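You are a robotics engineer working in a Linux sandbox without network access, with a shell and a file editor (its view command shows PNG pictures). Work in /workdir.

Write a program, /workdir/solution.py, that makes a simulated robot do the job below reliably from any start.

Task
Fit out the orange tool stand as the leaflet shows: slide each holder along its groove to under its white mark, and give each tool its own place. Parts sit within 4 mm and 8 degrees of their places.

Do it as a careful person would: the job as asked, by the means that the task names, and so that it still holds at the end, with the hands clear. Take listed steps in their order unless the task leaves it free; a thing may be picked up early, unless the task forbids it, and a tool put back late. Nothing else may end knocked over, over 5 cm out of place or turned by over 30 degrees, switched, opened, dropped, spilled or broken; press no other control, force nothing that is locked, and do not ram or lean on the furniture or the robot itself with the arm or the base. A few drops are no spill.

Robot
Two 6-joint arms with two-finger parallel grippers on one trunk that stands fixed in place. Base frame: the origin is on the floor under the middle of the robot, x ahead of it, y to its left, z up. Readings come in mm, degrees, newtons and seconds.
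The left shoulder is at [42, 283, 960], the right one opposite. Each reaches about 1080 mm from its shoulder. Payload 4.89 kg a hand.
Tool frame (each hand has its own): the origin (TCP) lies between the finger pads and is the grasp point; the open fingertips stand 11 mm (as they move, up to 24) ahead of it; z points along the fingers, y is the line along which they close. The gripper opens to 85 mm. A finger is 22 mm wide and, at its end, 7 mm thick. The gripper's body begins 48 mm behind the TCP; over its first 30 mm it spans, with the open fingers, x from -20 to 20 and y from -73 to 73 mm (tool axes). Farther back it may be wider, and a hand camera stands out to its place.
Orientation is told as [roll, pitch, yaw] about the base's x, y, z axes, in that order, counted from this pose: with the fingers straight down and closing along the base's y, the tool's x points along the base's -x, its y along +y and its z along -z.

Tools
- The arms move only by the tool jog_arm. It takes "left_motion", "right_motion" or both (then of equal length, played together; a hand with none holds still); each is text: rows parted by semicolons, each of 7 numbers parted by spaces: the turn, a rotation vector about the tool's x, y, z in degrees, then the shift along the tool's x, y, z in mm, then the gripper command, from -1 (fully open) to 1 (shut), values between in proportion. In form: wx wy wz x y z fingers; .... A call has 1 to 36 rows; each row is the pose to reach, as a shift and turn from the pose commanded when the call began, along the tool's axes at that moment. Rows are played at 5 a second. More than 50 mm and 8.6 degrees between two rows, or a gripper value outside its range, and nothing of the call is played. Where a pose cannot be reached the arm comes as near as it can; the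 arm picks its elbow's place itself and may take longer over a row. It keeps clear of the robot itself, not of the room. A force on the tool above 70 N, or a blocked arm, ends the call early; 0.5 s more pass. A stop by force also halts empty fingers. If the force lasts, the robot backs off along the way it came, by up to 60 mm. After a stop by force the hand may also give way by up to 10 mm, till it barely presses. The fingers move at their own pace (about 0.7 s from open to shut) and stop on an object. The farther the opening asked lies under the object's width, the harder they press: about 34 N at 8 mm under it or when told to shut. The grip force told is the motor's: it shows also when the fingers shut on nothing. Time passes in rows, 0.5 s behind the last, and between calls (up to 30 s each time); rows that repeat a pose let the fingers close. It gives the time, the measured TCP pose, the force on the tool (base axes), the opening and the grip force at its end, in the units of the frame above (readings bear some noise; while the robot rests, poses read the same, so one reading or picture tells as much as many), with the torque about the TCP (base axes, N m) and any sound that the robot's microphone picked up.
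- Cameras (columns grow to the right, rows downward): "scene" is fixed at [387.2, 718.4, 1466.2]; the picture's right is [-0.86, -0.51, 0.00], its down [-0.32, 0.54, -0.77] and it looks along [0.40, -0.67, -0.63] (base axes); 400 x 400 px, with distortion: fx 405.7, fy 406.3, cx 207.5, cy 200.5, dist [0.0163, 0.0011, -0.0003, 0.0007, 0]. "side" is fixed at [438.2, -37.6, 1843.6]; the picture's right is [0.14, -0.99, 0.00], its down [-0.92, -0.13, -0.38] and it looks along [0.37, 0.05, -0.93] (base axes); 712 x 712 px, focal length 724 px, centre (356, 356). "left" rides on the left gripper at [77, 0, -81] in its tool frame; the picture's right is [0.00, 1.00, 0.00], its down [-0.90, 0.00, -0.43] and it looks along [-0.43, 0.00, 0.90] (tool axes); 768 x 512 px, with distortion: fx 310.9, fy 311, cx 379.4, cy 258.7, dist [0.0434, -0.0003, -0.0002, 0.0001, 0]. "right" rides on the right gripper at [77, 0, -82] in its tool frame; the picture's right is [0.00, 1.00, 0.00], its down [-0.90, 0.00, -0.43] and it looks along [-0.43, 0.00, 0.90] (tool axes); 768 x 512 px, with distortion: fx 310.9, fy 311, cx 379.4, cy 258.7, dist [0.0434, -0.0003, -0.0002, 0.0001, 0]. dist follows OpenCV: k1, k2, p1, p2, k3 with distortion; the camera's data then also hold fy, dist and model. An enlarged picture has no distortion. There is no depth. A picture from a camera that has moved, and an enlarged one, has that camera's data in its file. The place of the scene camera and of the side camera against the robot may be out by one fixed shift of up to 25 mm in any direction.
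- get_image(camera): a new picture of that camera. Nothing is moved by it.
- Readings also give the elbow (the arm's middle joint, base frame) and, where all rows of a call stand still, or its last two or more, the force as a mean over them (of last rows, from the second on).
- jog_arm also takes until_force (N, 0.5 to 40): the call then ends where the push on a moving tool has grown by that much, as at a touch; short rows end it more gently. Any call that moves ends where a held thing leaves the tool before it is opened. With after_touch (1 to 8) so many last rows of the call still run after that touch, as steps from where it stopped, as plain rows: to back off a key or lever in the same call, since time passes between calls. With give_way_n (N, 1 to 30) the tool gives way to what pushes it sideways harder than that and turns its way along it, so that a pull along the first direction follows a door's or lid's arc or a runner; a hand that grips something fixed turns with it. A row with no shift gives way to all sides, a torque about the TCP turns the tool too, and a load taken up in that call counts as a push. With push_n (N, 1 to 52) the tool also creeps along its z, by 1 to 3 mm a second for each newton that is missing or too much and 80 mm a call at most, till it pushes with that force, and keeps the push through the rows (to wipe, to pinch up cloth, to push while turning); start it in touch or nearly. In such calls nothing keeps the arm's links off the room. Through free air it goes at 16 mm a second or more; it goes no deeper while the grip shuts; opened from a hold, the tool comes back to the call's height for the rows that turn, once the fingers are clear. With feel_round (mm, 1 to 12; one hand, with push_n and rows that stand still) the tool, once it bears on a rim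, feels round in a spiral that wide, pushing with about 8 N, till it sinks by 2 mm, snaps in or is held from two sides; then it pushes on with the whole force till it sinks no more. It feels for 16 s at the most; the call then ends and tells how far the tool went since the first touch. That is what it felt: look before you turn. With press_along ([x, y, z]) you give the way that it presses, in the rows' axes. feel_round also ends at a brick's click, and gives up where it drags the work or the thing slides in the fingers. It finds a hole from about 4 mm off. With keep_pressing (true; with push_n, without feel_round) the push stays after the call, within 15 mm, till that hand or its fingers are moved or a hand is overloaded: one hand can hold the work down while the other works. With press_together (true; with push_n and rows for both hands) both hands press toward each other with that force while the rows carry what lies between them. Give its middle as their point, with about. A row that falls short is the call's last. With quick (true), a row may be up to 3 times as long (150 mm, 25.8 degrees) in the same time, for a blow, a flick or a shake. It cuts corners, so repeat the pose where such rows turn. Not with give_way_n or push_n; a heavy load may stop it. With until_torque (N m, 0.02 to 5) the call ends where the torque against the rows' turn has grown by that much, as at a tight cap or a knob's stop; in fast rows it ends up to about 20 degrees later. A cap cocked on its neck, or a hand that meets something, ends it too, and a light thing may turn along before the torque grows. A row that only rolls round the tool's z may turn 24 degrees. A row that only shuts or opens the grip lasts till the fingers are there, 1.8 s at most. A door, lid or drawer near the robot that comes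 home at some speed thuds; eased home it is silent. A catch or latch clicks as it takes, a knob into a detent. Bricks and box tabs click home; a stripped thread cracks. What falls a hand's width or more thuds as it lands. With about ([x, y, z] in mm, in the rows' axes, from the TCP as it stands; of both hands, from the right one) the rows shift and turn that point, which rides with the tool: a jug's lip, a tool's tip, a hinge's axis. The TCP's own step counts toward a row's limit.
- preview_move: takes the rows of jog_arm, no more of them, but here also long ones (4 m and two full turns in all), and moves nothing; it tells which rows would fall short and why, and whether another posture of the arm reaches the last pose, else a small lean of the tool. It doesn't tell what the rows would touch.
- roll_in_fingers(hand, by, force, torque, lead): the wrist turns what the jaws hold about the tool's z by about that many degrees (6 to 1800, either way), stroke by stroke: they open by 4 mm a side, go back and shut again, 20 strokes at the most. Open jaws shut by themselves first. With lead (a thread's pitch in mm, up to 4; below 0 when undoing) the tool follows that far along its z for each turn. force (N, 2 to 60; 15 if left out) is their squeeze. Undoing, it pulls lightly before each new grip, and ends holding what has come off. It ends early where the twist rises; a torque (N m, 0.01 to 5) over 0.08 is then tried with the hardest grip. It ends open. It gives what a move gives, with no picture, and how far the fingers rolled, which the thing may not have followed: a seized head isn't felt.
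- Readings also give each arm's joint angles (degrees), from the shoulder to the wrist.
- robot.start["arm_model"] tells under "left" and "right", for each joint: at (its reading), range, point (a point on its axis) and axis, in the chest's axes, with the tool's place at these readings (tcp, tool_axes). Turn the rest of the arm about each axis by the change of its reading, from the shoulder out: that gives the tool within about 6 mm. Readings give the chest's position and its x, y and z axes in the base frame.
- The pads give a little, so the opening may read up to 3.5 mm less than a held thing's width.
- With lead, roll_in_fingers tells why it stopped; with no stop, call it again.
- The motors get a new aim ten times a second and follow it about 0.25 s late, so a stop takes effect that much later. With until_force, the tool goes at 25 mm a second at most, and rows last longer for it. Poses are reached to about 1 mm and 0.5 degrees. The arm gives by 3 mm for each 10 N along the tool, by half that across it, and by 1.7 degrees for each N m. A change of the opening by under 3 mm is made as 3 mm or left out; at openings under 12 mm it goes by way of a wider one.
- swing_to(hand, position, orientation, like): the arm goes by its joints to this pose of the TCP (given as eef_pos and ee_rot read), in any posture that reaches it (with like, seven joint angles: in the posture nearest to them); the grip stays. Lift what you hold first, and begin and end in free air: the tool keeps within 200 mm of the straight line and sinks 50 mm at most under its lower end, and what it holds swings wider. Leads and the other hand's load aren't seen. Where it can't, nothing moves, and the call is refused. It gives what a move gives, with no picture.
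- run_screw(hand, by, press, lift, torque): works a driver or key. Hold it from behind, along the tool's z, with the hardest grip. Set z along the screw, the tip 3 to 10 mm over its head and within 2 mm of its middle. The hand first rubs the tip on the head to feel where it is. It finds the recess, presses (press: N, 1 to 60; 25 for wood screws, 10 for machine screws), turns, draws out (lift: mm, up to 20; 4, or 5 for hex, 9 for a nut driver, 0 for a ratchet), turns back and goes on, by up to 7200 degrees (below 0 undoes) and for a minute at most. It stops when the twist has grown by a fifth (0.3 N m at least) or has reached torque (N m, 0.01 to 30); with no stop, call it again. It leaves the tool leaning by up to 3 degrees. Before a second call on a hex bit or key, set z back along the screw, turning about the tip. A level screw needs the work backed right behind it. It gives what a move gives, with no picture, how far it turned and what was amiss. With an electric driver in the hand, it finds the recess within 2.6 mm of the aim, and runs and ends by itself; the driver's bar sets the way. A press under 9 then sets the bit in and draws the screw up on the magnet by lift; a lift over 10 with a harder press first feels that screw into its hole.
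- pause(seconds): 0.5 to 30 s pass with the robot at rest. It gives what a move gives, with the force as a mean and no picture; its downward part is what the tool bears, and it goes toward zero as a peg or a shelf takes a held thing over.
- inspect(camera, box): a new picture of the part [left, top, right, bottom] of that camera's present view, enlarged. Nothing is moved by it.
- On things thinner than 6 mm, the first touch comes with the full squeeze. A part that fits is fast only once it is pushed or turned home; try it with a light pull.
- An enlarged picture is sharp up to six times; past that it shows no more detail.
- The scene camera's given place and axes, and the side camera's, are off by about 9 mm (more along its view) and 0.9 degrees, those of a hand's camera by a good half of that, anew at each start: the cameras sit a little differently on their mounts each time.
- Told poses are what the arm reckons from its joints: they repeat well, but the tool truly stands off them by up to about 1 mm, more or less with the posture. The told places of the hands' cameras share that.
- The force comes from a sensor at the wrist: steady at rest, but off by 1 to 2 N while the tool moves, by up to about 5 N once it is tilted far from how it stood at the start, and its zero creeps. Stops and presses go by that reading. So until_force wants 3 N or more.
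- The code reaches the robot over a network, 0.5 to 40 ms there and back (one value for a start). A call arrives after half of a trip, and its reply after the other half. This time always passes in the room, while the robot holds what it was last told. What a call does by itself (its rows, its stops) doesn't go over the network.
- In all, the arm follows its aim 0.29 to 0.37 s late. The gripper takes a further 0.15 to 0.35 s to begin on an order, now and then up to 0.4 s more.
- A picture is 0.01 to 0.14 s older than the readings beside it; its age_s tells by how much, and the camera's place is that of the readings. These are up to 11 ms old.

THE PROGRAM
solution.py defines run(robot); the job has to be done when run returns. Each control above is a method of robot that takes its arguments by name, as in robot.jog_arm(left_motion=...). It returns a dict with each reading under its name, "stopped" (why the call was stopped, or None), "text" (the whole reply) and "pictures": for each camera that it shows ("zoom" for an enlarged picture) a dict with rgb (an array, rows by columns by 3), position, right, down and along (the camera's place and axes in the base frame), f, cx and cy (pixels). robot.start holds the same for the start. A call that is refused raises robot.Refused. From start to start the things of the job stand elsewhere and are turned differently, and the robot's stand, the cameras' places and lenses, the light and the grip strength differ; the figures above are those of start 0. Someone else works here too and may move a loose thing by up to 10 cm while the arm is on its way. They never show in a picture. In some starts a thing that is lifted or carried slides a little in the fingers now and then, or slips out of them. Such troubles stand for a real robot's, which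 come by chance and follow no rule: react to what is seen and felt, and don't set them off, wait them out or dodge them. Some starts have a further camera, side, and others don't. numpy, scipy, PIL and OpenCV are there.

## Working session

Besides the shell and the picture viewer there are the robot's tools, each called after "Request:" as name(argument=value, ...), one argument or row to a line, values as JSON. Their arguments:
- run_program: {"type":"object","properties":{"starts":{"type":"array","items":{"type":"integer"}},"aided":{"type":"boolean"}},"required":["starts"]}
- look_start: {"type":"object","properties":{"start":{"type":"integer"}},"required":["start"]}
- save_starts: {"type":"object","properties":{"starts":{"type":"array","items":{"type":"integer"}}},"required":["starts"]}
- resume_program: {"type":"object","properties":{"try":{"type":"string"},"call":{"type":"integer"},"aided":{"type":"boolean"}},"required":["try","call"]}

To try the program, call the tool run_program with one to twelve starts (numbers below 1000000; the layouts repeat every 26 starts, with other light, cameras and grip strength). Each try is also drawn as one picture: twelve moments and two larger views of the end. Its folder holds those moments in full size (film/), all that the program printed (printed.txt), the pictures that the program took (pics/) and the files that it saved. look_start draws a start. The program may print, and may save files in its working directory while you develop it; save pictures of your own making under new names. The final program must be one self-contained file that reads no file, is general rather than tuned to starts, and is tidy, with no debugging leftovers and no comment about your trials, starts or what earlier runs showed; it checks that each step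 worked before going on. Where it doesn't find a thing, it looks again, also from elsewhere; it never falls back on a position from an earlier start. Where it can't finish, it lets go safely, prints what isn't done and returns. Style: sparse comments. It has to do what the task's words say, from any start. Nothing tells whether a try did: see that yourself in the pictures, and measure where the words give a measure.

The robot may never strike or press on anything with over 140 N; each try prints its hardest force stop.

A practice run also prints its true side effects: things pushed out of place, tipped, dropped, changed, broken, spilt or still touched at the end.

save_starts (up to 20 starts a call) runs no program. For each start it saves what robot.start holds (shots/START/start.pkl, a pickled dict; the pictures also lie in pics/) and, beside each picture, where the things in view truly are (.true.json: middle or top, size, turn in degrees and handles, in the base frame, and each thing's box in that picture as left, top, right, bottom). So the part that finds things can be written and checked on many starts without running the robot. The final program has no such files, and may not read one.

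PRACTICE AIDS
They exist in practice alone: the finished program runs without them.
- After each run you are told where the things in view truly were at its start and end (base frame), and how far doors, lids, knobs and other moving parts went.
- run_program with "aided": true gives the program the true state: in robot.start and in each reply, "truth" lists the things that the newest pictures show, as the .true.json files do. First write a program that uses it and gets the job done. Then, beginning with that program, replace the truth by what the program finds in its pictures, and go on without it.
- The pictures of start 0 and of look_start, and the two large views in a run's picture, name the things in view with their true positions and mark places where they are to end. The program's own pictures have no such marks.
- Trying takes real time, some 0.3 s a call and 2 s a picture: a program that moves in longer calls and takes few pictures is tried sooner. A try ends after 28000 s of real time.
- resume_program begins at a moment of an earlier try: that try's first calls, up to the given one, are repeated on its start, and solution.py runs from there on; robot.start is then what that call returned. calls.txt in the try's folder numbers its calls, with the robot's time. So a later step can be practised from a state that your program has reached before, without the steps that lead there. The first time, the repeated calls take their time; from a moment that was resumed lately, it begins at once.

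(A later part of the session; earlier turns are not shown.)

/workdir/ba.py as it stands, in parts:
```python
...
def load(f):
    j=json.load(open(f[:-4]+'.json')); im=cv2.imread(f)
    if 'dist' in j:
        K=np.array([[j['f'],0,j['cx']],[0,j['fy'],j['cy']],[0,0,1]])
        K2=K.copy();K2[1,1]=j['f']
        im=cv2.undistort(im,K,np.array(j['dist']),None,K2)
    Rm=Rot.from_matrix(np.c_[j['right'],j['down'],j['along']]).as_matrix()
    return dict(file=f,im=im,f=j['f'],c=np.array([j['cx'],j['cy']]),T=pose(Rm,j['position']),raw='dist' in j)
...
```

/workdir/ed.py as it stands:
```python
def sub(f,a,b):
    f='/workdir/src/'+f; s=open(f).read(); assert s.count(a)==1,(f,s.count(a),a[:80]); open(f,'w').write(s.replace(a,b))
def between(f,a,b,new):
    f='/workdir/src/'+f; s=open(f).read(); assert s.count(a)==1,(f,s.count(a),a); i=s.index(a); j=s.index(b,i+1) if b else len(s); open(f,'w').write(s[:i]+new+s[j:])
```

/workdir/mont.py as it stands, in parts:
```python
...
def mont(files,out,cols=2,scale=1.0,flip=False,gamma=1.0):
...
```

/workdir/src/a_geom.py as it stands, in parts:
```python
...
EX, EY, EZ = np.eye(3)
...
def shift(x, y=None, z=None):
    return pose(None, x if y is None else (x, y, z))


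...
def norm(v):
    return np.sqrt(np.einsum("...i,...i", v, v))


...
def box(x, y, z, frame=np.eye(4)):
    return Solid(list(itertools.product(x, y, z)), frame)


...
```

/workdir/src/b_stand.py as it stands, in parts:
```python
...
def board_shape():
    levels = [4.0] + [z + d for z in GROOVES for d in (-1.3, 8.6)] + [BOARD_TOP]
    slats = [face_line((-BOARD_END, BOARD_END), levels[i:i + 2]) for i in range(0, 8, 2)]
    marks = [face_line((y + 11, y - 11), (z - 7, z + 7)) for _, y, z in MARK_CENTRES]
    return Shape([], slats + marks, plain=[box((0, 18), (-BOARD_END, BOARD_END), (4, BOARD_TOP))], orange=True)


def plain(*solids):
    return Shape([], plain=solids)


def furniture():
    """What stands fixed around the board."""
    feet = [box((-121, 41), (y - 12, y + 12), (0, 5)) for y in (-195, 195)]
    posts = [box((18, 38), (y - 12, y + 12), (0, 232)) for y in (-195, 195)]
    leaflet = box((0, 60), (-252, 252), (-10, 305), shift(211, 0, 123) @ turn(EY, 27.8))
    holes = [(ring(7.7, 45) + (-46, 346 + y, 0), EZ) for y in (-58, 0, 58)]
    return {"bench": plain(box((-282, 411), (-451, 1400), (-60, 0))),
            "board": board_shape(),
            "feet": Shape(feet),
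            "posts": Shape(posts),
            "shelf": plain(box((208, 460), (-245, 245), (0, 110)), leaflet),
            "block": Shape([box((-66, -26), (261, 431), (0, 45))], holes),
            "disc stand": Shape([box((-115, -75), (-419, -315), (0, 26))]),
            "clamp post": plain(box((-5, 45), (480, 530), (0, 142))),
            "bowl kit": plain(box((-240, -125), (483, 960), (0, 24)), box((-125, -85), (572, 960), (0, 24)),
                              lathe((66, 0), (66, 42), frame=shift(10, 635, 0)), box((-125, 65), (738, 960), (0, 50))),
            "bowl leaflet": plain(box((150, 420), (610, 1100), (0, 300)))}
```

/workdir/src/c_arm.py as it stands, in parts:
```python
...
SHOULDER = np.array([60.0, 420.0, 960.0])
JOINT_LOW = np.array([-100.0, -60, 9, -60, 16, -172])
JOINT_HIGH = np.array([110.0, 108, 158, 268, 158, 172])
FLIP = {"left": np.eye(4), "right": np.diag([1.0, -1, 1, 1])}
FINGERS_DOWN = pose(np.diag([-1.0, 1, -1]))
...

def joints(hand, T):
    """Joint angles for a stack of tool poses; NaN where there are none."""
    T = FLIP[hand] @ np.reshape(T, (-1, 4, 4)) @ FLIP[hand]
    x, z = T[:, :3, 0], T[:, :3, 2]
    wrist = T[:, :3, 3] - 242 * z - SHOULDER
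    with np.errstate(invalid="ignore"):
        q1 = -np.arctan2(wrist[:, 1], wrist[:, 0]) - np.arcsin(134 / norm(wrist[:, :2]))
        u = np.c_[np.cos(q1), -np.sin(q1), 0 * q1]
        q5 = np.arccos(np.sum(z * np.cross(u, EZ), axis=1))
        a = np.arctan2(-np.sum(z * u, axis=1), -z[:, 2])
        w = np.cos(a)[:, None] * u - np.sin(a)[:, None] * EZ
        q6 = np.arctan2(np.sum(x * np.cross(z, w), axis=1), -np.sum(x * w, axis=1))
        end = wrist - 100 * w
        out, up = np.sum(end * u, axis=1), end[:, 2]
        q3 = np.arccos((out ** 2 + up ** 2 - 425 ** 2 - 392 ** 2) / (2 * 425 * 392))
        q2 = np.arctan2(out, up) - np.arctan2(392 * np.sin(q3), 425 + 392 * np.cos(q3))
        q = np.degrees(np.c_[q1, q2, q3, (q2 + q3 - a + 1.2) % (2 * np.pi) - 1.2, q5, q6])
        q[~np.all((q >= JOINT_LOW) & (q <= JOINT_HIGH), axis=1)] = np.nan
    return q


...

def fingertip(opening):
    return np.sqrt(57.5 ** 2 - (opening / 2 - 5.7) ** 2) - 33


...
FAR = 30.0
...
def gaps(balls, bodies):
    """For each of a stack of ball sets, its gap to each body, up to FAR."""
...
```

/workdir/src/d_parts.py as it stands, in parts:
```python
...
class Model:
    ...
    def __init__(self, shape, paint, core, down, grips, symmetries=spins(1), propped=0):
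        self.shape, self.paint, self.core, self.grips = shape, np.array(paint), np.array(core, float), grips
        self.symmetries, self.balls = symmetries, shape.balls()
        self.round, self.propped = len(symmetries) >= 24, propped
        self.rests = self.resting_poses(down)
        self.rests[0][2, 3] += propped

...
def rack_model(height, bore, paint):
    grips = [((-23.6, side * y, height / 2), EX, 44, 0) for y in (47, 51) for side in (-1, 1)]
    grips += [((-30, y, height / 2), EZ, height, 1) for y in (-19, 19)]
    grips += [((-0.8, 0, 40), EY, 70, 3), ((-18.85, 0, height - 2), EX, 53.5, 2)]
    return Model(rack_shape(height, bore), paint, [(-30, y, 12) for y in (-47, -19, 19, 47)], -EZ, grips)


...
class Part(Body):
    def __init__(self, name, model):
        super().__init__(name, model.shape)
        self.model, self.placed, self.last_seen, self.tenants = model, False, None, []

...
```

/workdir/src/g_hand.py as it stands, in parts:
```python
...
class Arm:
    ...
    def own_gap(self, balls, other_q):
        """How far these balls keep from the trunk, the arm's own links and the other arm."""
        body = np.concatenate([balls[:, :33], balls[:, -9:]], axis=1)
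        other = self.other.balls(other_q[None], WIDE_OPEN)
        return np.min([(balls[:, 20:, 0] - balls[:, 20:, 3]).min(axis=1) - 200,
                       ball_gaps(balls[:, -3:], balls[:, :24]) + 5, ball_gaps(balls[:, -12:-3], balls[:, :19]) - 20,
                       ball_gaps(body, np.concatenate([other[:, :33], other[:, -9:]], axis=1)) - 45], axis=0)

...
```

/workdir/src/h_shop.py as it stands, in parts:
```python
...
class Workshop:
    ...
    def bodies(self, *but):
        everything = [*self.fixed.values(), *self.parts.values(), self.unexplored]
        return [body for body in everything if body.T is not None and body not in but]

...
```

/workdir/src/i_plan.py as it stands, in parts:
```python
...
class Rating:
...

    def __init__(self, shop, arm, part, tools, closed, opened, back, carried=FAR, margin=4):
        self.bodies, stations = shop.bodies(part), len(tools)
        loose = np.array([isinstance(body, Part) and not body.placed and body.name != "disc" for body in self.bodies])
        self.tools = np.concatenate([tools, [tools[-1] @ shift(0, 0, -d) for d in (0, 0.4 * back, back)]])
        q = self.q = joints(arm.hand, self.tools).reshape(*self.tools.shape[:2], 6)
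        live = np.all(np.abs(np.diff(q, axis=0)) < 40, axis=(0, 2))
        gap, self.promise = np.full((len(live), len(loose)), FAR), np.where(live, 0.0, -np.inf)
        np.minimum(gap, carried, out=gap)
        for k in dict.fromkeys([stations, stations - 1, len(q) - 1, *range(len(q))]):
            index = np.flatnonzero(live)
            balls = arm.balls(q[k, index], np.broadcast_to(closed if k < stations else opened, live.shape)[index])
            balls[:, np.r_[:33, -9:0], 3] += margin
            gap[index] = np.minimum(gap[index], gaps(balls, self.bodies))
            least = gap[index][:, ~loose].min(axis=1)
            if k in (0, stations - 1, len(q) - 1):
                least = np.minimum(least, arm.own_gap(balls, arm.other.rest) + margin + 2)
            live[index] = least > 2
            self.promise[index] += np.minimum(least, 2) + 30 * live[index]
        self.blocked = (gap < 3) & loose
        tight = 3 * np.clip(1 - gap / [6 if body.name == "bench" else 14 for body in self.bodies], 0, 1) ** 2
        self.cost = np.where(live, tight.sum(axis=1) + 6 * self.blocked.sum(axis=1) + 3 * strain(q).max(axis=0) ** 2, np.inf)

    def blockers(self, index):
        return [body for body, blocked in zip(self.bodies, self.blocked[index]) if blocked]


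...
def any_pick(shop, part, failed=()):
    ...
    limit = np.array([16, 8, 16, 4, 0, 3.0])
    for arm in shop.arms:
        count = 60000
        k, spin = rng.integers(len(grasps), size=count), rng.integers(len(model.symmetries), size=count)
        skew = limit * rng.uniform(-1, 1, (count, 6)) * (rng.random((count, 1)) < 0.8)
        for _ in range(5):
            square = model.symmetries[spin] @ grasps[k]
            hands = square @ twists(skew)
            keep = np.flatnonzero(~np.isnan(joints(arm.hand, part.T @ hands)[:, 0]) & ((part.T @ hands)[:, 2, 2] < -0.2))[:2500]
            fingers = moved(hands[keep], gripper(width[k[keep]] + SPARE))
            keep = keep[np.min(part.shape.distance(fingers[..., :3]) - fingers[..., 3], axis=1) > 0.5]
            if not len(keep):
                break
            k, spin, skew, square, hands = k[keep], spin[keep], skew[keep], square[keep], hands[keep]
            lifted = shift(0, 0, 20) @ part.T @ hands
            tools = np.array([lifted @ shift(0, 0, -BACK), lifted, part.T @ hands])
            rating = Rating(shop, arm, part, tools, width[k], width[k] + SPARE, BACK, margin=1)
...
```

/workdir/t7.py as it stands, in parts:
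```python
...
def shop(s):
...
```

```bash
cd /workdir; cat mock.py lib.py dev_log.py t18.py lg.sh; ls runs shots | head -100
```

```text
exec(open('/workdir/lib.py').read())
class Mock:
    def __init__(self,s=0):
        self.start=pickle.load(open(f'/workdir/shots/{s}/start.pkl','rb')); self.r={k:v for k,v in self.start.items() if k!='pictures'}; self.width={h:0 for h in HANDS}; self.rows=0; self.calls=0; self.bad=[]
        self.T={h:pose(Rotation.from_euler('xyz',self.r[h+'_ee_rot'],degrees=True).as_matrix(),self.r[h+'_eef_pos'])@FINGERS_DOWN for h in HANDS}
    def jog_arm(self,**k):
        h='left' if 'left_motion' in k else 'right'; rows=np.array([list(map(float,r.split())) for r in k[h+'_motion'].split(';')]); self.rows+=len(rows)+2.5; self.calls+=1
        P=self.T[h]@twists(rows[:,:6]); prev=self.T[h]
        for T in P:
            d,a=apart(prev,T); prev=T
            if d>50 or a>8.6: raise RuntimeError(f'row too long {d} {a}')
        q=joints(h,P)
        if np.isnan(q).any(): self.bad.append('unreachable')
        T=self.T[h]=P[-1]; r=self.r
        r[h+'_eef_pos']=T[:3,3]; r[h+'_ee_rot']=Rotation.from_matrix((T@inv(FINGERS_DOWN))[:3,:3]).as_euler('xyz',degrees=True)
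        if not np.isnan(q[-1,0]): r[h+'_joint angles']=np.insert(q[-1],2,0)
        o=42.5*(1-rows[-1,6]); r[h+'_opening']=max(o,self.width[h]-1.5); r['stopped']=None
        return r
def layout(s):
    P={}; pegs=['inner peg','outer peg']
    for n,T in true_poses(s):
        if n=='peg':
            if any(apart(P[k],T)[0]<5 for k in P if 'peg' in k): continue
            n=pegs.pop(0)
        P[n]=T
    return true_stand(s),P
class Sim(Fitter):
    def survey(self):
        for b in self.fixed.values(): b.T=self.B
        for n,p in self.parts.items(): p.T=self.P.get(n)
    def confirm(self,*a): pass
    def sight_load(self,arm,v): arm.load.T=arm.T@arm.hold
    def sight_board(self,v,near): return self.board.T
    def sight_holder(self,v,h,near): return h.T
    def check(self,step):
        if isinstance(step,Hang): step.part.move(self.board.T@hung(step.part.name,(inv(self.board.T)@step.part.T)[1,3]))
    def seek(self,p): raise Trouble(f'no {p.name}')
    def take(self,p):
        self.robot.width[p.arm.hand]=p.width; self.out.append(f'{p.part.name.split()[0]}:{p.arm.hand[0]}{p.cost:.0f}'); super().take(p)
    def let_go(self,arm): self.robot.width[arm.hand]=0; super().let_go(arm)
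    def set_down(self,arm,*a):
        p=arm.load; super().set_down(arm,*a); self.out.append(f'>{apply(inv(self.B),p.middle)[:2].astype(int)}')
    def recover(self,t): self.out.append('?'+str(t)[4:40]+'?'); super().recover(t)
    def push(self,*a):
        super().push(*a); self.out.append('push')
Arm.look=lambda *a,**k: None
Arm.feel=lambda self,d: self.line(shift(45*d)@self.aim)
def _lower(self,shop,arm):
    tool=self.sight(shop,arm); arm.reach(tool(shift(0,0,self.depth+6)@self.place)); arm.line(tool(self.place),5)
Lower.deliver=_lower
def simulate(B,P,tag):
    global print
    r=Mock(tag if isinstance(tag,int) else 0); w=Sim(r); w.robot=r; w.B,w.P,w.out=B,P,[]; t=time.time(); _p=print
    print=lambda *a: w.out.append('!!'+str(a[0]).split('because')[-1]) if 'is not up' not in a[0] else None
    try: w.fit_out()
    except Trouble as e: w.out.append('CRASH '+str(e))
    finally:
        print=_p; print(tag,f'{time.time()-t:.0f}s sim{r.rows/5:.0f} calls{r.calls}',' '.join(w.out),set(r.bad) or '', 'LEFT',[n for n,p in w.parts.items() if not p.placed],flush=True)
    return w
if __name__=='__main__':
    for s in map(int,sys.argv[1:]): simulate(*layout(s),s)
import glob,json,sys,time,os
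for _f in sorted(glob.glob('/workdir/src/[a-k]_*.py')): exec(compile(open(_f).read(),_f,'exec'))
from mont import mont
MODELS=models(); SHAPES={k:m.shape for k,m in MODELS.items()}
np.set_printoptions(precision=2,suppress=True,linewidth=200)
def picture(f):
    j=json.load(open(f[:-4]+'.json')); j['rgb']=cv2.imread(f)[...,::-1]; return j
def overlay(view,shape,T,others=(),crop=True,size=500,flip=True):
    im=(255*(view.rgb[...,::-1]/255.)**0.7).astype(np.uint8).copy()
    i=shape.visible(apply(inv(T),view.T[:3,3])); P=apply(T,shape.points[i]); P=P[view.shows(P,others)]
    px=view.project(P)
    lo=np.maximum(px.min(0)-15,0).astype(int) if crop and len(px) else np.zeros(2,int); hi=np.minimum(px.max(0)+15,view.size).astype(int) if crop and len(px) else view.size
    s=size/max(hi-lo); im=cv2.resize(im[lo[1]:hi[1],lo[0]:hi[0]],None,fx=s,fy=s,interpolation=cv2.INTER_CUBIC)
    for p in (px-lo+0.5)*s-0.5: cv2.circle(im,(int(p[0]*16),int(p[1]*16)),14,(0,255,0),-1,cv2.LINE_AA,4)
    return im[::-1,::-1].copy() if flip else im
def six(T): return np.r_[np.degrees(rotvec(T)),T[:3,3]]
import pickle,tr
def survey(run):
    d=pickle.load(open(glob.glob(f'/workdir/runs/{run}/survey.pkl')[0],'rb')); M=d['mounts']; V=[]
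    for v in d['views']:
        T=v['told']; V.append(View(dict(rgb=cv2.imdecode(v['png'],1),f=v['f'],cx=v['c'][0],cy=v['c'][1],right=T[:3,0],down=T[:3,1],along=T[:3,2],position=T[:3,3]),T@inv(CAMERA),M[v['hand']],v['balls']))
    return V,M,d['board']
def truth(s):
    d={}
    for k in (s%26,s%26+26,s%26+52,s%26+78):
        for t in tr.truth(k):
            if not any(o['name']==t['name'] and np.abs(np.subtract(o['centre'],t['centre'])).max()<4 for o in d.values()): d[(t['name'],tuple(t['centre']))]=t
    if s%26==5: d['x']=dict(name='silver cone centre',centre=[963,269,780],yaw=-88)
    return list(d.values())
def true_stand(s):
    t=[t for t in truth(s) if 'disc' in t['name']][0]; c=t['centre']; return shift(c[0],c[1],740)@turn(EZ,t['yaw']+90)@shift(95,365,0)
STARTS=range(26)
NAMES={'beech tool rack':'beech rack','walnut centre rack':'walnut rack','slatwall peg':'peg','black slatwall pocket':'pocket','red bradawl':'red tool','green scriber':'green tool','blue file':'blue tool','silver cone centre':'silver centre','black cup centre':'black centre','gold ring centre':'gold centre','small sanding disc':'disc','yellow tape roll':'tape','small cork block':'cork block'}
def true_poses(s,dz=0):
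    out=[]
    for t in truth(s):
        n=NAMES.get(t['name'])
        if not n: continue
        R=turn(EZ,t['yaw']+90)
        if n=='peg': R=R@turn(EY,-5.4)
        if 'tool' in n: R=R@turn(EY,-90)@turn(EZ,90)
        if n=='cork block': R=R@turn(EZ,-90)@turn(EX,90)@turn(EZ,90)
        if n=='disc': R=R@turn(EY,-90)
        out.append((n,shift(np.array(t['centre'])+[0,0,dz])@R@shift(-SHAPES[n].middle)))
    return out
def support(view,shape,T,others=(),size=300,flip=True):
    im=(255*(view.rgb[...,::-1]/255.)**0.7).astype(np.uint8).copy()
    m=Match(view,shape,T,others,1.25)
    if len(m.index)<2: return np.zeros((size,size,3),np.uint8)
    c=m.pull(apply(T,m.points),0.5)[2]; px=m.pixels
    lo=np.maximum(px.min(0)-15,0).astype(int); hi=np.minimum(px.max(0)+15,view.size).astype(int)
    s=size/max(hi-lo); im=cv2.resize(im[lo[1]:hi[1],lo[0]:hi[0]],None,fx=s,fy=s,interpolation=cv2.INTER_CUBIC)
    for p,k in zip((px-lo+0.5)*s-0.5,c): cv2.circle(im,(int(p[0]*16),int(p[1]*16)),20,(0,int(255*min(1,1.5*k)),int(255*min(1,2-2*k))),-1,cv2.LINE_AA,4)
    if flip: im=im[::-1,::-1].copy()
    cv2.putText(im,f'{m.weight@c/m.weight.sum():.2f} {m.weight.sum():.0f}',(3,14),0,0.5,(255,255,0),1)
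    return im
def topview(bodies,B,balls=None,scale=0.62,label=''):
    W,H=int(1100*scale),int(560*scale); im=np.full((H,W,3),255,np.uint8)
    px=lambda P: np.int32(np.c_[(600-P[:,1])*scale,(260-P[:,0])*scale])
    for b in bodies:
        for so in b.shape.solids:
            P=apply(inv(B)@b.T,so.corners); cv2.polylines(im,[cv2.convexHull(px(P))],True,(0,0,200) if isinstance(b,Part) else (90,90,90),1,cv2.LINE_AA)
        if isinstance(b,Part): cv2.putText(im,b.name[:3],tuple(map(int,px(apply(inv(B)@b.T,b.shape.middle)[None])[0])),0,0.35,(200,0,0),1)
    if balls is not None:
        P=apply(inv(B),balls[:,:3])
        for p,r in zip(px(P),balls[:,3]): cv2.circle(im,tuple(map(int,p)),int(r*scale),(0,160,0),1)
    cv2.putText(im,label,(3,14),0,0.5,(0,0,0),1)
    return im
def shot(run,n):
    v=pickle.load(open(glob.glob(f'/workdir/runs/{run}*/v{n:03d}.pkl')[0],'rb')); T=v['T']
    v['view']=View(dict(rgb=cv2.imdecode(v['png'],1),f=v['f'],cx=v['c'][0],cy=v['c'][1],right=T[:3,0],down=T[:3,1],along=T[:3,2],position=T[:3,3]),v['T'],v['mount'],v['balls'])
    return v
import time as _time, pickle as _pickle, traceback as _tb
np.set_printoptions(precision=2, suppress=True, linewidth=200)
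_LOG = open('log.txt', 'w', buffering=1)
_S = dict(t=0, calls=0, pics=0, shop=None)
def log(*a): print(f"[{_S['calls']} t{_S['t']:.0f} c{_time.process_time():.0f}]", *a, file=_LOG)
def six(T): return np.r_[np.degrees(rotvec(T)), T[:3, 3]]
class _Robot:
    def __init__(self, r): self.r, self.start = r, r.start
    def __getattr__(self, n):
        def call(**k):
            rep = getattr(self.r, n)(**k); _S['calls'] += 1; _S['t'] = rep.get('t', _S['t'])
            if n == 'jog_arm' and (rep['stopped'] or 'until_force' in k):
                h = 'left' if 'left_motion' in k else 'right'
                log('   jog', h[0], k.get('until_force'), 'F', np.array(rep[h + '_contact_force']), 'op', rep[h + '_opening'], str(rep['stopped'])[:70])
            if n == 'jog_arm' and rep.get('sound'): log('   sound', rep['sound'])
            return rep
        return call
def _wrap(cls, name, before=None, after=None):
    f = getattr(cls, name) if cls else globals()[name]
    def g(*a, **k):
        keep = before(*a, **k) if before else None
        try: r = f(*a, **k)
        except Trouble as e:
            log('  !', name, e); raise
        if after: after(keep, r, *a, **k)
        return r
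    if cls: setattr(cls, name, g)
    else: globals()[name] = g
def _save(keep, v, arm, *a, **k):
    _S['pics'] += 1; w = _S['shop']
    _pickle.dump(dict(png=cv2.imencode('.png', v.rgb)[1], f=v.f, c=v.centre, balls=v.balls, hand=arm.hand, mount=v.mount.copy(), T=arm.T, q=arm.q, opening=arm.opening,
        load=arm.load and arm.load.name, hold=arm.hold, board=w.board.T, parts={n: (p.T, p.placed) for n, p in w.parts.items()}), open(f"v{_S['pics']:03d}.pkl", 'wb'))
    log('   look', _S['pics'], arm.hand[0])
_wrap(Arm, 'look', None, _save)
_S['fits'] = []
_wrap(Fit, '__init__', None, lambda k, r, fit, *a, **kw: _S.__setitem__('fits', _S['fits'][-40:] + [fit]))
def _ag(n=1): return ' '.join(f'{f.agreement:.2f}/{f.seen:.0f}' for f in _S['fits'][-n:])
def _st(T): return six(inv(_S['shop'].board.T) @ T)
_wrap(Workshop, 'survey', None, lambda k, r, w: log('survey', six(w.board.T), six(w.left.mount), six(w.right.mount), '\n' + '\n'.join(f'     {n} {None if p.T is None else p.middle}' for n, p in w.parts.items())))
_wrap(Workshop, 'sight_load', lambda w, arm, v: (arm.hold, _S['fits'].clear()), lambda k, r, w, arm, v: log('  hold', six(arm.hold @ inv(k[0])), len(_S['fits']), f"{_S['fits'][0].agreement:.2f} best {max(f.agreement for f in _S['fits']):.2f}/{_S['fits'][0].seen:.0f}"))
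_wrap(Workshop, 'sight_board', None, lambda k, r, w, v, near: log('  board', apply(r @ inv(w.board.T), near) - near, _ag()))
_wrap(Workshop, 'sight_holder', lambda *a: _S['fits'].clear(), lambda k, r, w, v, b, near: log('  holder', b.name, None if r is None else round((inv(w.board.T) @ b.T)[1, 3] - MARKS[b.name][0], 1), len(_S['fits']) - 1, f"{_S['fits'][1].agreement:.2f} best {max(f.agreement for f in _S['fits'][1:]):.2f}/{_S['fits'][1].seen:.0f}"))
_wrap(Arm, 'feel', lambda arm, d: (arm.T, _S['t']), lambda k, r, arm, d: log('  feel', arm.T[:3, 3] - k[0][:3, 3], f"{_S['t'] - k[1]:.0f} s", arm.force))
_wrap(Hang, 'runs_true', None, lambda k, r, s, w, arm: log('  true', r, apply(inv(s.support.T) @ s.part.T, (0, 0, NECK)) - (0, s.mouth, s.groove), _st(s.part.T)[:3]))
_wrap(Fitter, 'let_go', lambda w, arm: log('  let_go', arm.load.name, _st(arm.T @ arm.hold)[3:]))
_wrap(Workshop, 'confirm', lambda w, v, p: p.T, lambda k, r, w, v, p: log('  confirm', p.name, six(inv(k) @ p.T), f'{Fit([v], p.shape, p.T, freedoms(), w.bodies(p), (0.5,)).agreement:.2f}'))
_wrap(Workshop, 'seek', lambda w, p: log(' seek', p.name), lambda k, r, w, p: log(' found', p.name, p.middle, _st(p.T)))
_wrap(Search, 'find', None, lambda k, r, s, m, *a, **kw: log('   find', [n for n, p in _S['shop'].parts.items() if p.model is m][0], f'{r[0]:.2f}'))
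_wrap(Fitter, 'take', lambda w, p: log(' take', p.part.name, p.arm.hand, f'cost {p.cost:.1f} w {p.width}', 'z', (p.part.T @ p.hand)[:3, 2], 'x', (p.part.T @ p.hand)[:3, 0]), lambda k, r, w, p: log('  held', p.arm.opening, p.arm.force))
_wrap(Fitter, 'set_down', lambda w, arm, *a: (arm.load, log(' set_down'))[0], lambda k, r, w, arm, *a: log('  put', k.name, k.middle, _st(k.T)))
_wrap(Fitter, 'bring', lambda w, arm, s: log(' bring'), lambda k, r, w, arm, s: log('  at z', arm.T[:3, 2], 'x', arm.T[:3, 0]))
_wrap(Fitter, 'push', lambda w, p, pt, way, o: (p.T, log(' push', p.name, way))[0], lambda k, r, w, p, *a: log('  pushed', p.T[:3, 3] - k[:3, 3]))
_wrap(Fitter, 'check', None, lambda k, r, w, s: log(' check', s.part.name, s.error(), np.array(s.part.off(s.goal)), _ag()))
_wrap(Fitter, 'do', lambda w, s: log('DO', s.part.name))
_wrap(Fitter, '__init__', None, lambda k, r, w, robot: _S.__setitem__('shop', w))
_run = run
def run(robot):
    try: _run(_Robot(robot))
    except Exception:
        log(_tb.format_exc()); raise
    finally: log('end')
exec(open('/workdir/mock.py').read().split("if __name__")[0])
def setup(s):
    B,P=layout(s); r=Mock(s); w=Sim(r); w.robot=r; w.B,w.P,w.out=B,P,[]; w.survey(); return w
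def kinds(T):
    return np.array([f"{'xyz'[np.argmax(np.abs(t[:3,1]))]}" for t in T])
if __name__=='__main__':
  for s in map(int,sys.argv[1:]):
    w=setup(s); print('==',s,six(w.B)[2:5])
    for step in w.steps:
        with w.turn_of(step):
            o=step.options(w); T,width,own=step.part.model.grasps; K=kinds(T); out=[]
            for arm,p in zip(w.arms,o):
                ik=(~np.isnan(p.rating.q).any(axis=(0,2))).reshape(-1,p.count).any(axis=1)
                out.append(arm.hand[0]+': '+' '.join(f"{k}:{ik[K==k].sum()}/{(p.cost[K==k]<np.inf).sum()}({(p.cost+own)[K==k].min():.0f})" for k in sorted(set(K))))
            print('  ',step.part.name.ljust(14),' | '.join(x.ljust(48) for x in out))
#!/bin/bash
# lg.sh run from to [exclude]
awk -v a=$2 -v b=$3 '{n=substr($1,2)+0; if($1~/^\[/ && n>=a && n<=b) print}' runs/$1/log.txt | grep -v "${4:-zzzz}" | grep -v "   ! take\|   ! confirm\|jog . 6 F.*None" | sed 's/| t:.*//; s/stopped in row \([0-9]*\) ([a-z ]*): the force.*/stop \1/; s/stopped in row \([0-9]*\) ([a-z ]*)/stop \1/; s/ t[0-9]* c[0-9]*\]//; s/  */ /g; s/\[ /[/g' | cut -c1-140
runs:
002_start0
004_start0
005_start0
006_start0
006_start26
007_start0
008_start0
008_start1
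008_start5
009_start5
010_start0
010_start1
010_start10
010_start11
010_start12
010_start2
010_start3
010_start4
010_start5
010_start6
010_start8
010_start9
012_start0
013_start0
014_start0
014_start2
014_start3
014_start4
014_start6
014_start8
015_start0
015_start2
015_start3
015_start4
016_start4
017_start1
017_start5
017_start9
018_start13
018_start17
018_start21
018_start25
018_start5
019_start25

shots:
0
1
10
11
12
13
14
15
16
17
18
19
2
20
21
22
23
24
25
26
27
3
31
39
4
40
41
42
43
44
45
46
47
48
49
5
50
51
53
57
6
66
67
68
7
70
71
72
74
75
76
77
8
```

```bash
cd /workdir; cat t17.py; cp -r src src_bak_019; python3 - <<'E'
import pickle
s=pickle.load(open('shots/0/start.pkl','rb'))
print(s['arm_model']['left'])
print(s['text'][:1500])
E
timeout 500 python3 t18.py 1 15 18 24 25
```

```text
exec(open('/workdir/mock.py').read().split("if __name__")[0])
ims=[]
for s in range(26):
    B,P=layout(s); F=[Body(n,sh,B) for n,sh in furniture().items()]
    parts=[]
    for n,T in P.items():
        p=Part(n,MODELS['peg' if 'peg' in n else n]); p.T=T; parts.append(p)
    st=pickle.load(open(f'shots/{s}/start.pkl','rb'))
    print(s,six(B)[2:5],len(P),[n for n in MODELS if n not in P and n!='peg'],st['left_eef_pos'],st['right_eef_pos'])
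    ims.append(topview(F+parts,B,None,0.36,f'{s} {six(B)[2:5].round()}'))
mont(ims,'/tmp/m.png',4)
{'at': [7.4, -1.92, 0.0, 84.4, 82.5, 89.98, 7.43], 'range': [[-170.0, 170.0], [-95.0, 112.0], [0.0, 0.0], [2.0, 164.0], [-66.0, 273.0], [-170.0, 170.0], [-175.0, 175.0]], 'point': [[60.0, 420.0, 0.0], [42.2, 283.1, 0.0], [42.2, 283.1, 0.0], [44.9, 414.9, 424.8], [430.3, 364.9, 476.1], [414.0, 238.9, 476.1], [513.2, 226.0, 376.1]], 'axis': [[0.0, 0.0, -1.0], [0.1288, 0.9917, 0.0], [0.0, 0.0, 0.0], [0.1288, 0.9917, 0.0], [-0.1288, -0.9917, 0.0], [0.9917, -0.1288, 0.0005], [-0.0004, 0.0005, 1.0]], 'slides': [False, False, False, False, False, False, False], 'tcp': [513.2, 225.9, 234.1], 'tool_axes': [[-1.0, -0.0006, -0.0004], [-0.0006, 1.0, -0.0005], [0.0004, -0.0005, -1.0]]}
t: 0.0
left_eef_pos: [513.1, 226.1, 1194.1]
left_ee_rot: [0.0, 0.0, 0.0]
left_contact_force: [0.0, 0.0, 0.0]
left_ft_torque: [0.0, 0.0, 0.0]
left_opening: 85.1
left_gripper_force: 0.1
left_joint angles: [7.4, -1.9, 0.0, 84.4, 82.5, 90.0, 7.4]
left_elbow: [45.0, 415.0, 1385.1]
right_eef_pos: [455.1, -134.0, 1191.2]
right_ee_rot: [0.0, -0.1, 0.1]
right_contact_force: [0.0, 0.0, 0.0]
right_ft_torque: [0.0, 0.0, 0.0]
right_opening: 85.1
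right_gripper_force: 0.1
right_joint angles: [19.9, -2.7, 0.0, 85.6, 82.9, 90.0, 19.9]
right_elbow: [39.0, -420.2, 1385.0]
chest position: [-0.1, -0.1, 960.0]
chest axes: [[1.0, 0.0, 0.0], [0.0, 1.0, 0.0], [0.0, 0.0, 1.0]]
== 1 [  0. 978.   0.]
   pocket         l: x:0/0(inf) y:0/0(inf)                         | r: x:20/0(inf) y:35/3(12)                       
   cork block     l: x:0/0(inf) y:52/18(2) z:0/0(inf)              | r: x:128/0(inf) y:172/24(1) z:43/0(inf)         
   walnut rack    l: x:50/18(2) y:4/0(inf) z:130/0(inf)            | r: x:0/0(inf) y:0/0(inf) z:0/0(inf)             
   gold centre    l: y:81/40(2)                                    | r: y:83/40(2)                                   
   black centre   l: y:95/16(5)                                    | r: y:74/2(8)                                    
   silver centre  l: y:91/8(4)                                     | r: y:62/0(inf)                                  
   beech rack     l: x:0/0(inf) y:14/0(inf) z:136/123(2)           | r: x:0/0(inf) y:0/0(inf) z:0/0(inf)             
   blue tool      l: x:120/75(1)                                   | r: x:40/34(1)                                   
   green tool     l: x:142/16(3)                                   | r: x:30/0(inf)                                  
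   red tool       l: x:150/16(3)                                   | r: x:20/0(inf)                                  
   inner peg      l: y:0/0(inf) z:0/0(inf)                         | r: y:46/17(2) z:36/36(2)                        
   outer peg      l: y:0/0(inf) z:0/0(inf)                         | r: y:56/22(2) z:36/33(2)                        
   tape           l: y:20/12(3)                                    | r: y:60/38(2)                                   
   disc           l: z:304/0(inf)                                  | r: z:342/32(4)                                  
== 15 [ -90.  700. -228.]
   pocket         l: x:94/0(inf) y:75/3(6)                         | r: x:95/0(inf) y:182/0(inf)                     
   cork block     l: x:215/0(inf) y:212/29(1) z:60/0(inf)          | r: x:175/0(inf) y:212/22(1) z:56/0(inf)         
   walnut rack    l: x:0/0(inf) y:0/0(inf) z:0/0(inf)              | r: x:65/0(inf) y:8/0(inf) z:50/0(inf)           
   gold centre    l: y:125/47(2)                                   | r: y:175/42(2)                                  
   black centre   l: y:118/2(7)                                    | r: y:151/4(5)                                   
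   silver centre  l: y:92/0(inf)                                   | r: y:117/4(6)                                   
   beech rack     l: x:0/0(inf) y:0/0(inf) z:0/0(inf)              | r: x:61/0(inf) y:0/0(inf) z:54/0(inf)           
   blue tool      l: x:110/75(1)                                   | r: x:135/76(1)                                  
   green tool     l: x:70/0(inf)                                   | r: x:149/3(3)                                   
   red tool       l: x:64/0(inf)                                   | r: x:153/1(3)                                   
   inner peg      l: y:118/53(2) z:54/20(2)                        | r: y:347/46(2) z:4/4(2)                         
   outer peg      l: y:138/53(2) z:64/20(2)                        | r: y:351/52(2) z:70/11(2)                       
   tape           l: y:60/38(2)                                    | r: y:60/42(2)                                   
   disc           l: z:342/130(2)                                  | r: z:342/130(2)                                 
== 18 [-45.   727.27 121.92]
   pocket         l: x:118/0(inf) y:83/3(12)                       | r: x:77/0(inf) y:104/0(inf)                     
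   cork block     l: x:215/0(inf) y:192/29(1) z:35/0(inf)          | r: x:189/0(inf) y:212/23(1) z:60/0(inf)         
   walnut rack    l: x:138/0(inf) y:16/0(inf) z:116/0(inf)         | r: x:15/0(inf) y:0/0(inf) z:0/0(inf)            
   gold centre    l: y:161/47(2)                                   | r: y:133/45(2)                                  
   black centre   l: y:151/16(5)                                   | r: y:124/0(inf)                                 
   silver centre  l: y:125/8(4)                                    | r: y:97/0(inf)                                  
   beech rack     l: x:120/0(inf) y:38/0(inf) z:118/83(3)          | r: x:14/0(inf) y:0/0(inf) z:0/0(inf)            
   blue tool      l: x:140/94(1)                                   | r: x:101/26(3)                                  
   green tool     l: x:146/8(3)                                    | r: x:70/0(inf)                                  
   red tool       l: x:160/8(3)                                    | r: x:38/0(inf)                                  
   inner peg      l: y:158/52(2) z:52/6(2)                         | r: y:150/50(2) z:26/0(inf)                      
   outer peg      l: y:184/52(2) z:62/6(2)                         | r: y:177/50(2) z:26/0(inf)                      
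   tape           l: y:55/38(2)                                    | r: y:60/30(2)                                   
   disc           l: z:342/130(2)                                  | r: z:342/125(2)                                 
== 24 [ -45.    797.27 -444.08]
   pocket         l: x:0/0(inf) y:0/0(inf)                         | r: x:130/0(inf) y:88/3(5)                       
   cork block     l: x:0/0(inf) y:0/0(inf) z:0/0(inf)              | r: x:195/0(inf) y:192/29(1) z:50/0(inf)         
   walnut rack    l: x:0/0(inf) y:0/0(inf) z:0/0(inf)              | r: x:122/0(inf) y:4/0(inf) z:106/0(inf)         
   gold centre    l: y:0/0(inf)                                    | r: y:151/47(2)                                  
   black centre   l: y:0/0(inf)                                    | r: y:135/13(5)                                  
   silver centre  l: y:1/0(inf)                                    | r: y:107/8(4)                                   
   beech rack     l: x:0/0(inf) y:0/0(inf) z:0/0(inf)              | r: x:110/0(inf) y:22/0(inf) z:108/65(3)         
   blue tool      l: x:0/0(inf)                                    | r: x:140/94(1)                                  
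   green tool     l: x:0/0(inf)                                    | r: x:160/8(3)                                   
   red tool       l: x:0/0(inf)                                    | r: x:170/6(3)                                   
   inner peg      l: y:0/0(inf) z:0/0(inf)                         | r: y:150/51(2) z:8/0(inf)                       
   outer peg      l: y:0/0(inf) z:0/0(inf)                         | r: y:223/51(2) z:32/0(inf)                      
   tape           l: y:0/0(inf)                                    | r: y:55/36(2)                                   
   disc           l: z:0/0(inf)                                    | r: z:342/130(2)                                 
== 25 [ -90.  650. -478.]
   pocket         l: x:0/0(inf) y:45/3(3)                          | r: x:166/0(inf) y:200/0(inf)                    
   cork block     l: x:20/0(inf) y:159/29(1) z:31/0(inf)           | r: x:215/0(inf) y:212/23(1) z:60/0(inf)         
   walnut rack    l: x:0/0(inf) y:0/0(inf) z:0/0(inf)              | r: x:91/0(inf) y:36/0(inf) z:88/0(inf)          
   gold centre    l: y:58/30(2)                                    | r: y:185/46(2)                                  
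   black centre   l: y:45/0(inf)                                   | r: y:187/14(5)                                  
   silver centre  l: y:9/0(inf)                                    | r: y:167/8(4)                                   
   beech rack     l: x:0/0(inf) y:0/0(inf) z:0/0(inf)              | r: x:82/0(inf) y:52/0(inf) z:90/10(6)           
   blue tool      l: x:0/0(inf)                                    | r: x:173/94(1)                                  
   green tool     l: x:0/0(inf)                                    | r: x:140/4(3)                                   
   red tool       l: x:0/0(inf)                                    | r: x:166/4(3)                                   
   inner peg      l: y:56/23(2) z:34/8(2)                          | r: y:324/40(2) z:68/12(2)                       
   outer peg      l: y:82/33(2) z:42/10(2)                         | r: y:324/40(2) z:68/9(2)                        
   tape           l: y:60/37(2)                                    | r: y:60/38(2)                                   
   disc           l: z:236/0(inf)                                  | r: z:342/130(2)                                 
```

```bash
cd /workdir; ls shots/15 shots/15/pics shots/25/pics; python3 - <<'E'
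import cv2,numpy as np
from mont import mont
ims=[]
for s in (15,25,18,24,1,13):
    im=cv2.imread(f'shots/{s}/pics/000_scene.png'); im=cv2.resize(im,(520,520),interpolation=cv2.INTER_CUBIC); cv2.putText(im,str(s),(5,25),0,0.9,(0,255,255),2); ims.append(im)
mont(ims,'/tmp/m.png',3)
E
```

```text
shots/15:
pics
start.pkl

shots/15/pics:
000_left.json
000_left.png
000_left.true.json
000_right.json
000_right.png
000_right.true.json
000_scene.json
000_scene.png
000_scene.true.json
000_side.json
000_side.png
000_side.true.json

shots/25/pics:
000_left.json
000_left.png
000_left.true.json
000_right.json
000_right.png
000_right.true.json
000_scene.json
000_scene.png
000_scene.true.json
000_side.json
000_side.png
000_side.true.json
```

View /tmp/m.png

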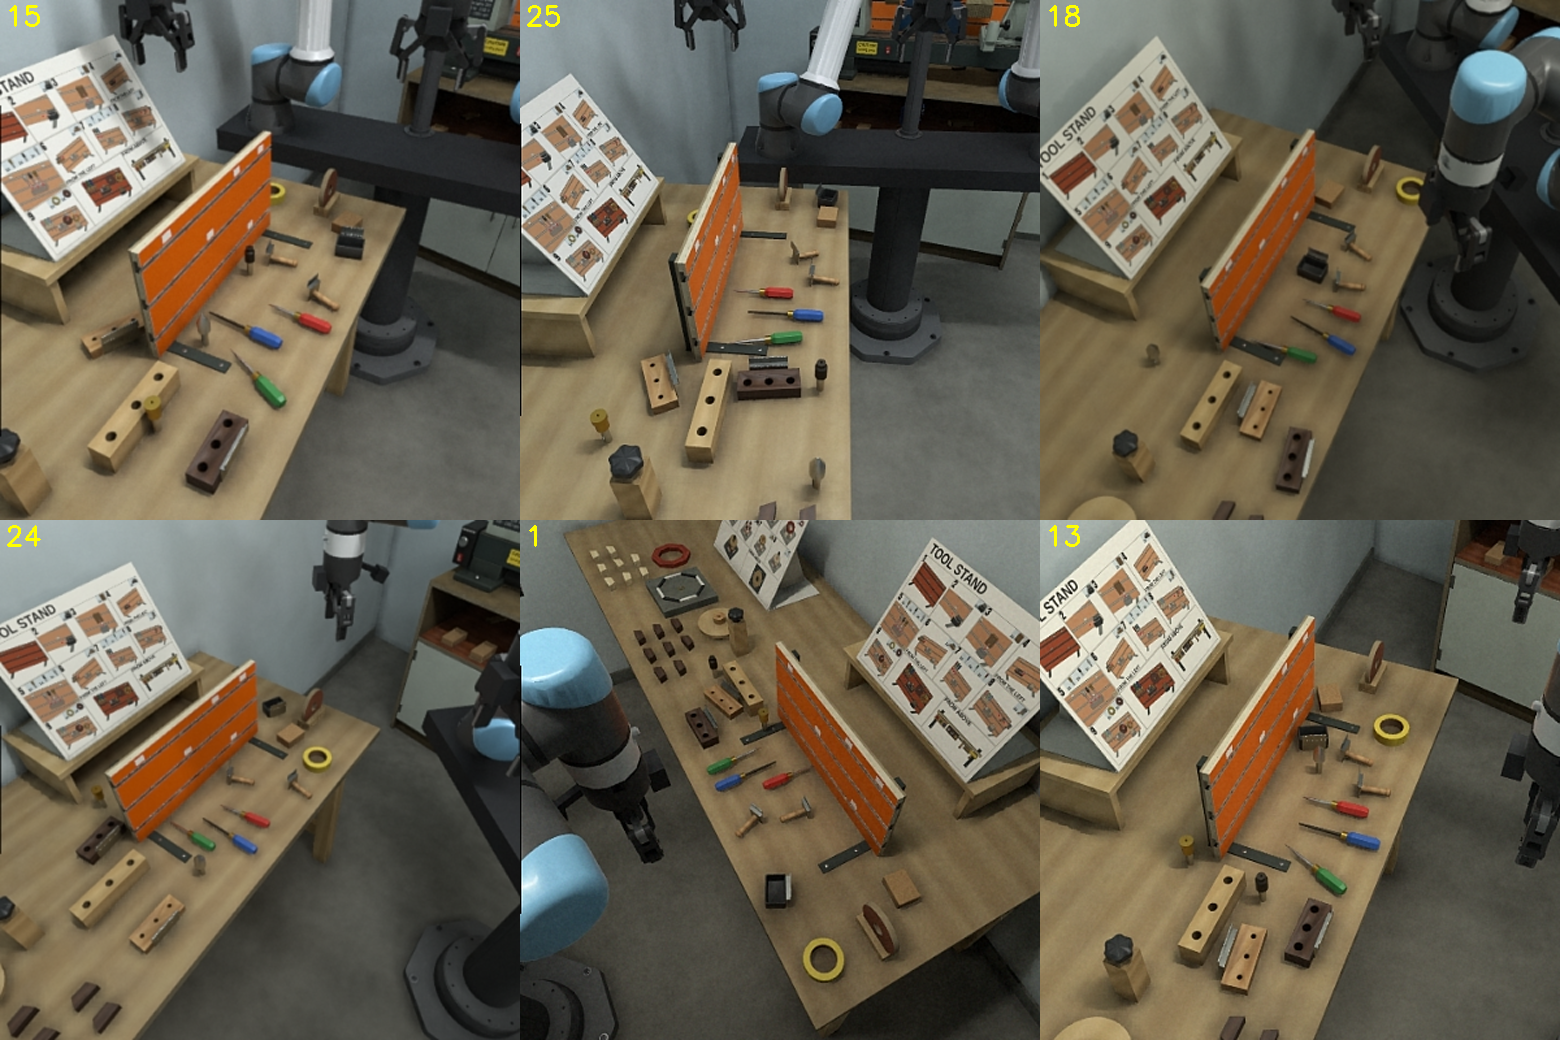

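```bash
cd /workdir; python3 - <<'E'
from ed import *
sub('b_stand.py','''            "board": board_shape(),''','''            "wall": plain(box((435, 600), (-1500, 1500), (0, 1500))),
            "board": board_shape(),''')
sub('c_arm.py','''JOINT_LOW = np.array([-100.0, -60, 9, -60, 16, -172])
JOINT_HIGH = np.array([110.0, 108, 158, 268, 158, 172])
''','''JOINT_LOW = np.array([-100.0, -60, 9, -60, -158, -172])
JOINT_HIGH = np.array([110.0, 108, 158, 268, 158, 172])
LEAST_BEND = 16.0
''')
between('c_arm.py','def joints(hand, T):','def fingertip','''def joints(hand, T, bend=1):
    """Joint angles for a stack of tool poses with the wrist bent the usual way (1) or the other (-1); NaN where there
    are none."""
    T = FLIP[hand] @ np.reshape(T, (-1, 4, 4)) @ FLIP[hand]
    x, z = T[:, :3, 0], T[:, :3, 2]
    wrist = T[:, :3, 3] - 242 * z - SHOULDER
    with np.errstate(invalid="ignore"):
        q1 = -np.arctan2(wrist[:, 1], wrist[:, 0]) - np.arcsin(134 / norm(wrist[:, :2]))
        u = np.c_[np.cos(q1), -np.sin(q1), 0 * q1]
        q5 = bend * np.arccos(np.sum(z * np.cross(u, EZ), axis=1))
        a = np.arctan2(-bend * np.sum(z * u, axis=1), -bend * z[:, 2])
        w = np.cos(a)[:, None] * u - np.sin(a)[:, None] * EZ
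        q6 = np.arctan2(np.sum(x * np.cross(z, w), axis=1), -np.sum(x * w, axis=1))
        end = wrist - 100 * w
        out, up = np.sum(end * u, axis=1), end[:, 2]
        q3 = np.arccos((out ** 2 + up ** 2 - 425 ** 2 - 392 ** 2) / (2 * 425 * 392))
        q2 = np.arctan2(out, up) - np.arctan2(392 * np.sin(q3), 425 + 392 * np.cos(q3))
        q = np.degrees(np.c_[q1, q2, q3, (q2 + q3 - a + 1.2) % (2 * np.pi) - 1.2, q5, q6])
        q[~np.all((q >= JOINT_LOW) & (q <= JOINT_HIGH), axis=1) | (np.abs(q[:, 4]) < LEAST_BEND)] = np.nan
    return q


def reachable(hand, T):
    return ~np.isnan(joints(hand, T)[:, 0]) | ~np.isnan(joints(hand, T, -1)[:, 0])


def strain(q):
    """Grows from 0 toward 1 as a joint nears its limit or the arm or its wrist stretches out."""
    room = np.minimum(q - JOINT_LOW, JOINT_HIGH - q) / (10, 8, 25, 10, 15, 6)
    return np.clip(1 - np.minimum(room.min(axis=-1), (np.abs(q[..., 4]) - LEAST_BEND) / 15), 0, 1)


''')
between('i_plan.py','    def __init__(self, shop, arm, part, tools','    def blockers','''    def __init__(self, shop, arm, part, tools, closed, opened, back, carried=FAR, margin=4):
        self.bodies, stations, count = shop.bodies(part), len(tools), tools.shape[1]
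        loose = np.array([isinstance(body, Part) and not body.placed and body.name != "disc" for body in self.bodies])
        self.tools = np.concatenate([tools, [tools[-1] @ shift(0, 0, -d) for d in (0, 0.4 * back, back)]])
        q = np.hstack([joints(arm.hand, self.tools, bend).reshape(-1, count, 6) for bend in (1, -1)])
        live = np.all(np.abs(np.diff(q, axis=0)) < 40, axis=(0, 2))
        gap, promise = np.full((len(live), len(loose)), FAR), np.where(live, 0.0, -np.inf)
        np.minimum(gap, carried, out=gap)
        for k in dict.fromkeys([stations, stations - 1, len(q) - 1, *range(len(q))]):
            index = np.flatnonzero(live)
            balls = arm.balls(q[k, index], np.broadcast_to(closed if k < stations else opened, count)[index % count])
            balls[:, np.r_[:33, -9:0], 3] += margin
            gap[index] = np.minimum(gap[index], gaps(balls, self.bodies))
            least = gap[index][:, ~loose].min(axis=1)
            if k in (0, stations - 1, len(q) - 1):
                least = np.minimum(least, arm.own_gap(balls, arm.other.rest) + margin + 2)
            live[index] = least > 2
            promise[index] += np.minimum(least, 2) + 30 * live[index]
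        blocked = (gap < 3) & loose
        tight = 3 * np.clip(1 - gap / [6 if body.name == "bench" else 14 for body in self.bodies], 0, 1) ** 2
        cost = tight.sum(axis=1) + 6 * blocked.sum(axis=1) + 3 * strain(q).max(axis=0) ** 2 + 3 * (q[0, :, 4] < 0)
        best = np.where(live, -1e4 + cost, -promise).reshape(2, count).argmin(axis=0) * count + np.arange(count)
        self.q, self.blocked, self.promise, self.cost = q[:, best], blocked[best], promise[best], np.where(live, cost, np.inf)[best]

''')
sub('i_plan.py','keep = np.flatnonzero(~np.isnan(joints(arm.hand, part.T @ hands)[:, 0]) & ((part.T @ hands)[:, 2, 2] < -0.2))[:2500]','keep = np.flatnonzero(reachable(arm.hand, part.T @ hands) & ((part.T @ hands)[:, 2, 2] < 0.05))[:2500]')
sub('d_parts.py','''    grips += [((-30, y, height / 2), EZ, height, 1) for y in (-19, 19)]''','''    grips += [((-30, y, height / 2), EZ, height, 1) for y in (-44, -19, 19, 44)]''')
E
timeout 550 python3 t18.py 1 15 18 24 25 | grep "==\|rack\|pocket\|silver\|black\|green\|red"
```

```text
== 1 [  0. 978.   0.]
   pocket         l: x:0/0(inf) y:0/0(inf)                         | r: x:20/0(inf) y:70/3(12)                       
   walnut rack    l: x:50/18(2) y:5/0(inf) z:270/270(5)            | r: x:0/0(inf) y:0/0(inf) z:0/0(inf)             
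   black centre   l: y:162/16(5)                                   | r: y:136/2(8)                                   
   silver centre  l: y:152/8(4)                                    | r: y:126/0(inf)                                 
   beech rack     l: x:2/0(inf) y:20/0(inf) z:273/270(2)           | r: x:0/0(inf) y:0/0(inf) z:0/0(inf)             
   green tool     l: x:178/30(3)                                   | r: x:66/0(inf)                                  
   red tool       l: x:202/32(3)                                   | r: x:40/0(inf)                                  
== 15 [ -90.  700. -228.]
   pocket         l: x:158/0(inf) y:130/3(6)                       | r: x:183/0(inf) y:235/0(inf)                    
   walnut rack    l: x:0/0(inf) y:0/0(inf) z:20/13(16)             | r: x:129/0(inf) y:8/0(inf) z:118/0(inf)         
   black centre   l: y:162/2(7)                                    | r: y:194/4(5)                                   
   silver centre  l: y:152/0(inf)                                  | r: y:184/4(6)                                   
   beech rack     l: x:0/0(inf) y:0/0(inf) z:18/9(7)               | r: x:124/0(inf) y:0/0(inf) z:120/8(8)           
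   green tool     l: x:140/0(inf)                                  | r: x:196/3(3)                                   
   red tool       l: x:127/0(inf)                                  | r: x:202/1(3)                                   
== 18 [-45.   727.27 121.92]
   pocket         l: x:238/0(inf) y:140/3(12)                      | r: x:167/0(inf) y:144/0(inf)                    
   walnut rack    l: x:242/0(inf) y:16/0(inf) z:242/186(5)         | r: x:32/0(inf) y:0/0(inf) z:2/0(inf)            
   black centre   l: y:194/16(5)                                   | r: y:180/0(inf)                                 
   silver centre  l: y:184/8(4)                                    | r: y:152/0(inf)                                 
   beech rack     l: x:266/0(inf) y:38/0(inf) z:245/176(3)         | r: x:31/0(inf) y:0/0(inf) z:2/0(inf)            
   green tool     l: x:196/18(3)                                   | r: x:126/0(inf)                                 
   red tool       l: x:212/20(3)                                   | r: x:86/0(inf)                                  
== 24 [ -45.    797.27 -444.08]
   pocket         l: x:0/0(inf) y:0/0(inf)                         | r: x:186/0(inf) y:149/3(5)                      
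   walnut rack    l: x:0/0(inf) y:0/0(inf) z:0/0(inf)              | r: x:182/0(inf) y:4/0(inf) z:212/156(6)         
   black centre   l: y:0/0(inf)                                    | r: y:194/13(5)                                  
   silver centre  l: y:2/0(inf)                                    | r: y:184/8(4)                                   
   beech rack     l: x:0/0(inf) y:0/0(inf) z:0/0(inf)              | r: x:180/0(inf) y:22/0(inf) z:215/146(2)        
   green tool     l: x:0/0(inf)                                    | r: x:196/10(3)                                  
   red tool       l: x:0/0(inf)                                    | r: x:202/10(3)                                  
== 25 [ -90.  650. -478.]
   pocket         l: x:0/0(inf) y:80/3(3)                          | r: x:232/0(inf) y:200/0(inf)                    
   walnut rack    l: x:0/0(inf) y:0/0(inf) z:0/0(inf)              | r: x:215/0(inf) y:36/0(inf) z:178/66(6)         
   black centre   l: y:95/0(inf)                                   | r: y:194/14(5)                                  
   silver centre  l: y:15/0(inf)                                   | r: y:184/8(4)                                   
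   beech rack     l: x:0/0(inf) y:0/0(inf) z:0/0(inf)              | r: x:223/0(inf) y:52/0(inf) z:181/76(6)         
   green tool     l: x:0/0(inf)                                    | r: x:196/4(3)                                   
   red tool       l: x:0/0(inf)                                    | r: x:212/4(3)                                   
```

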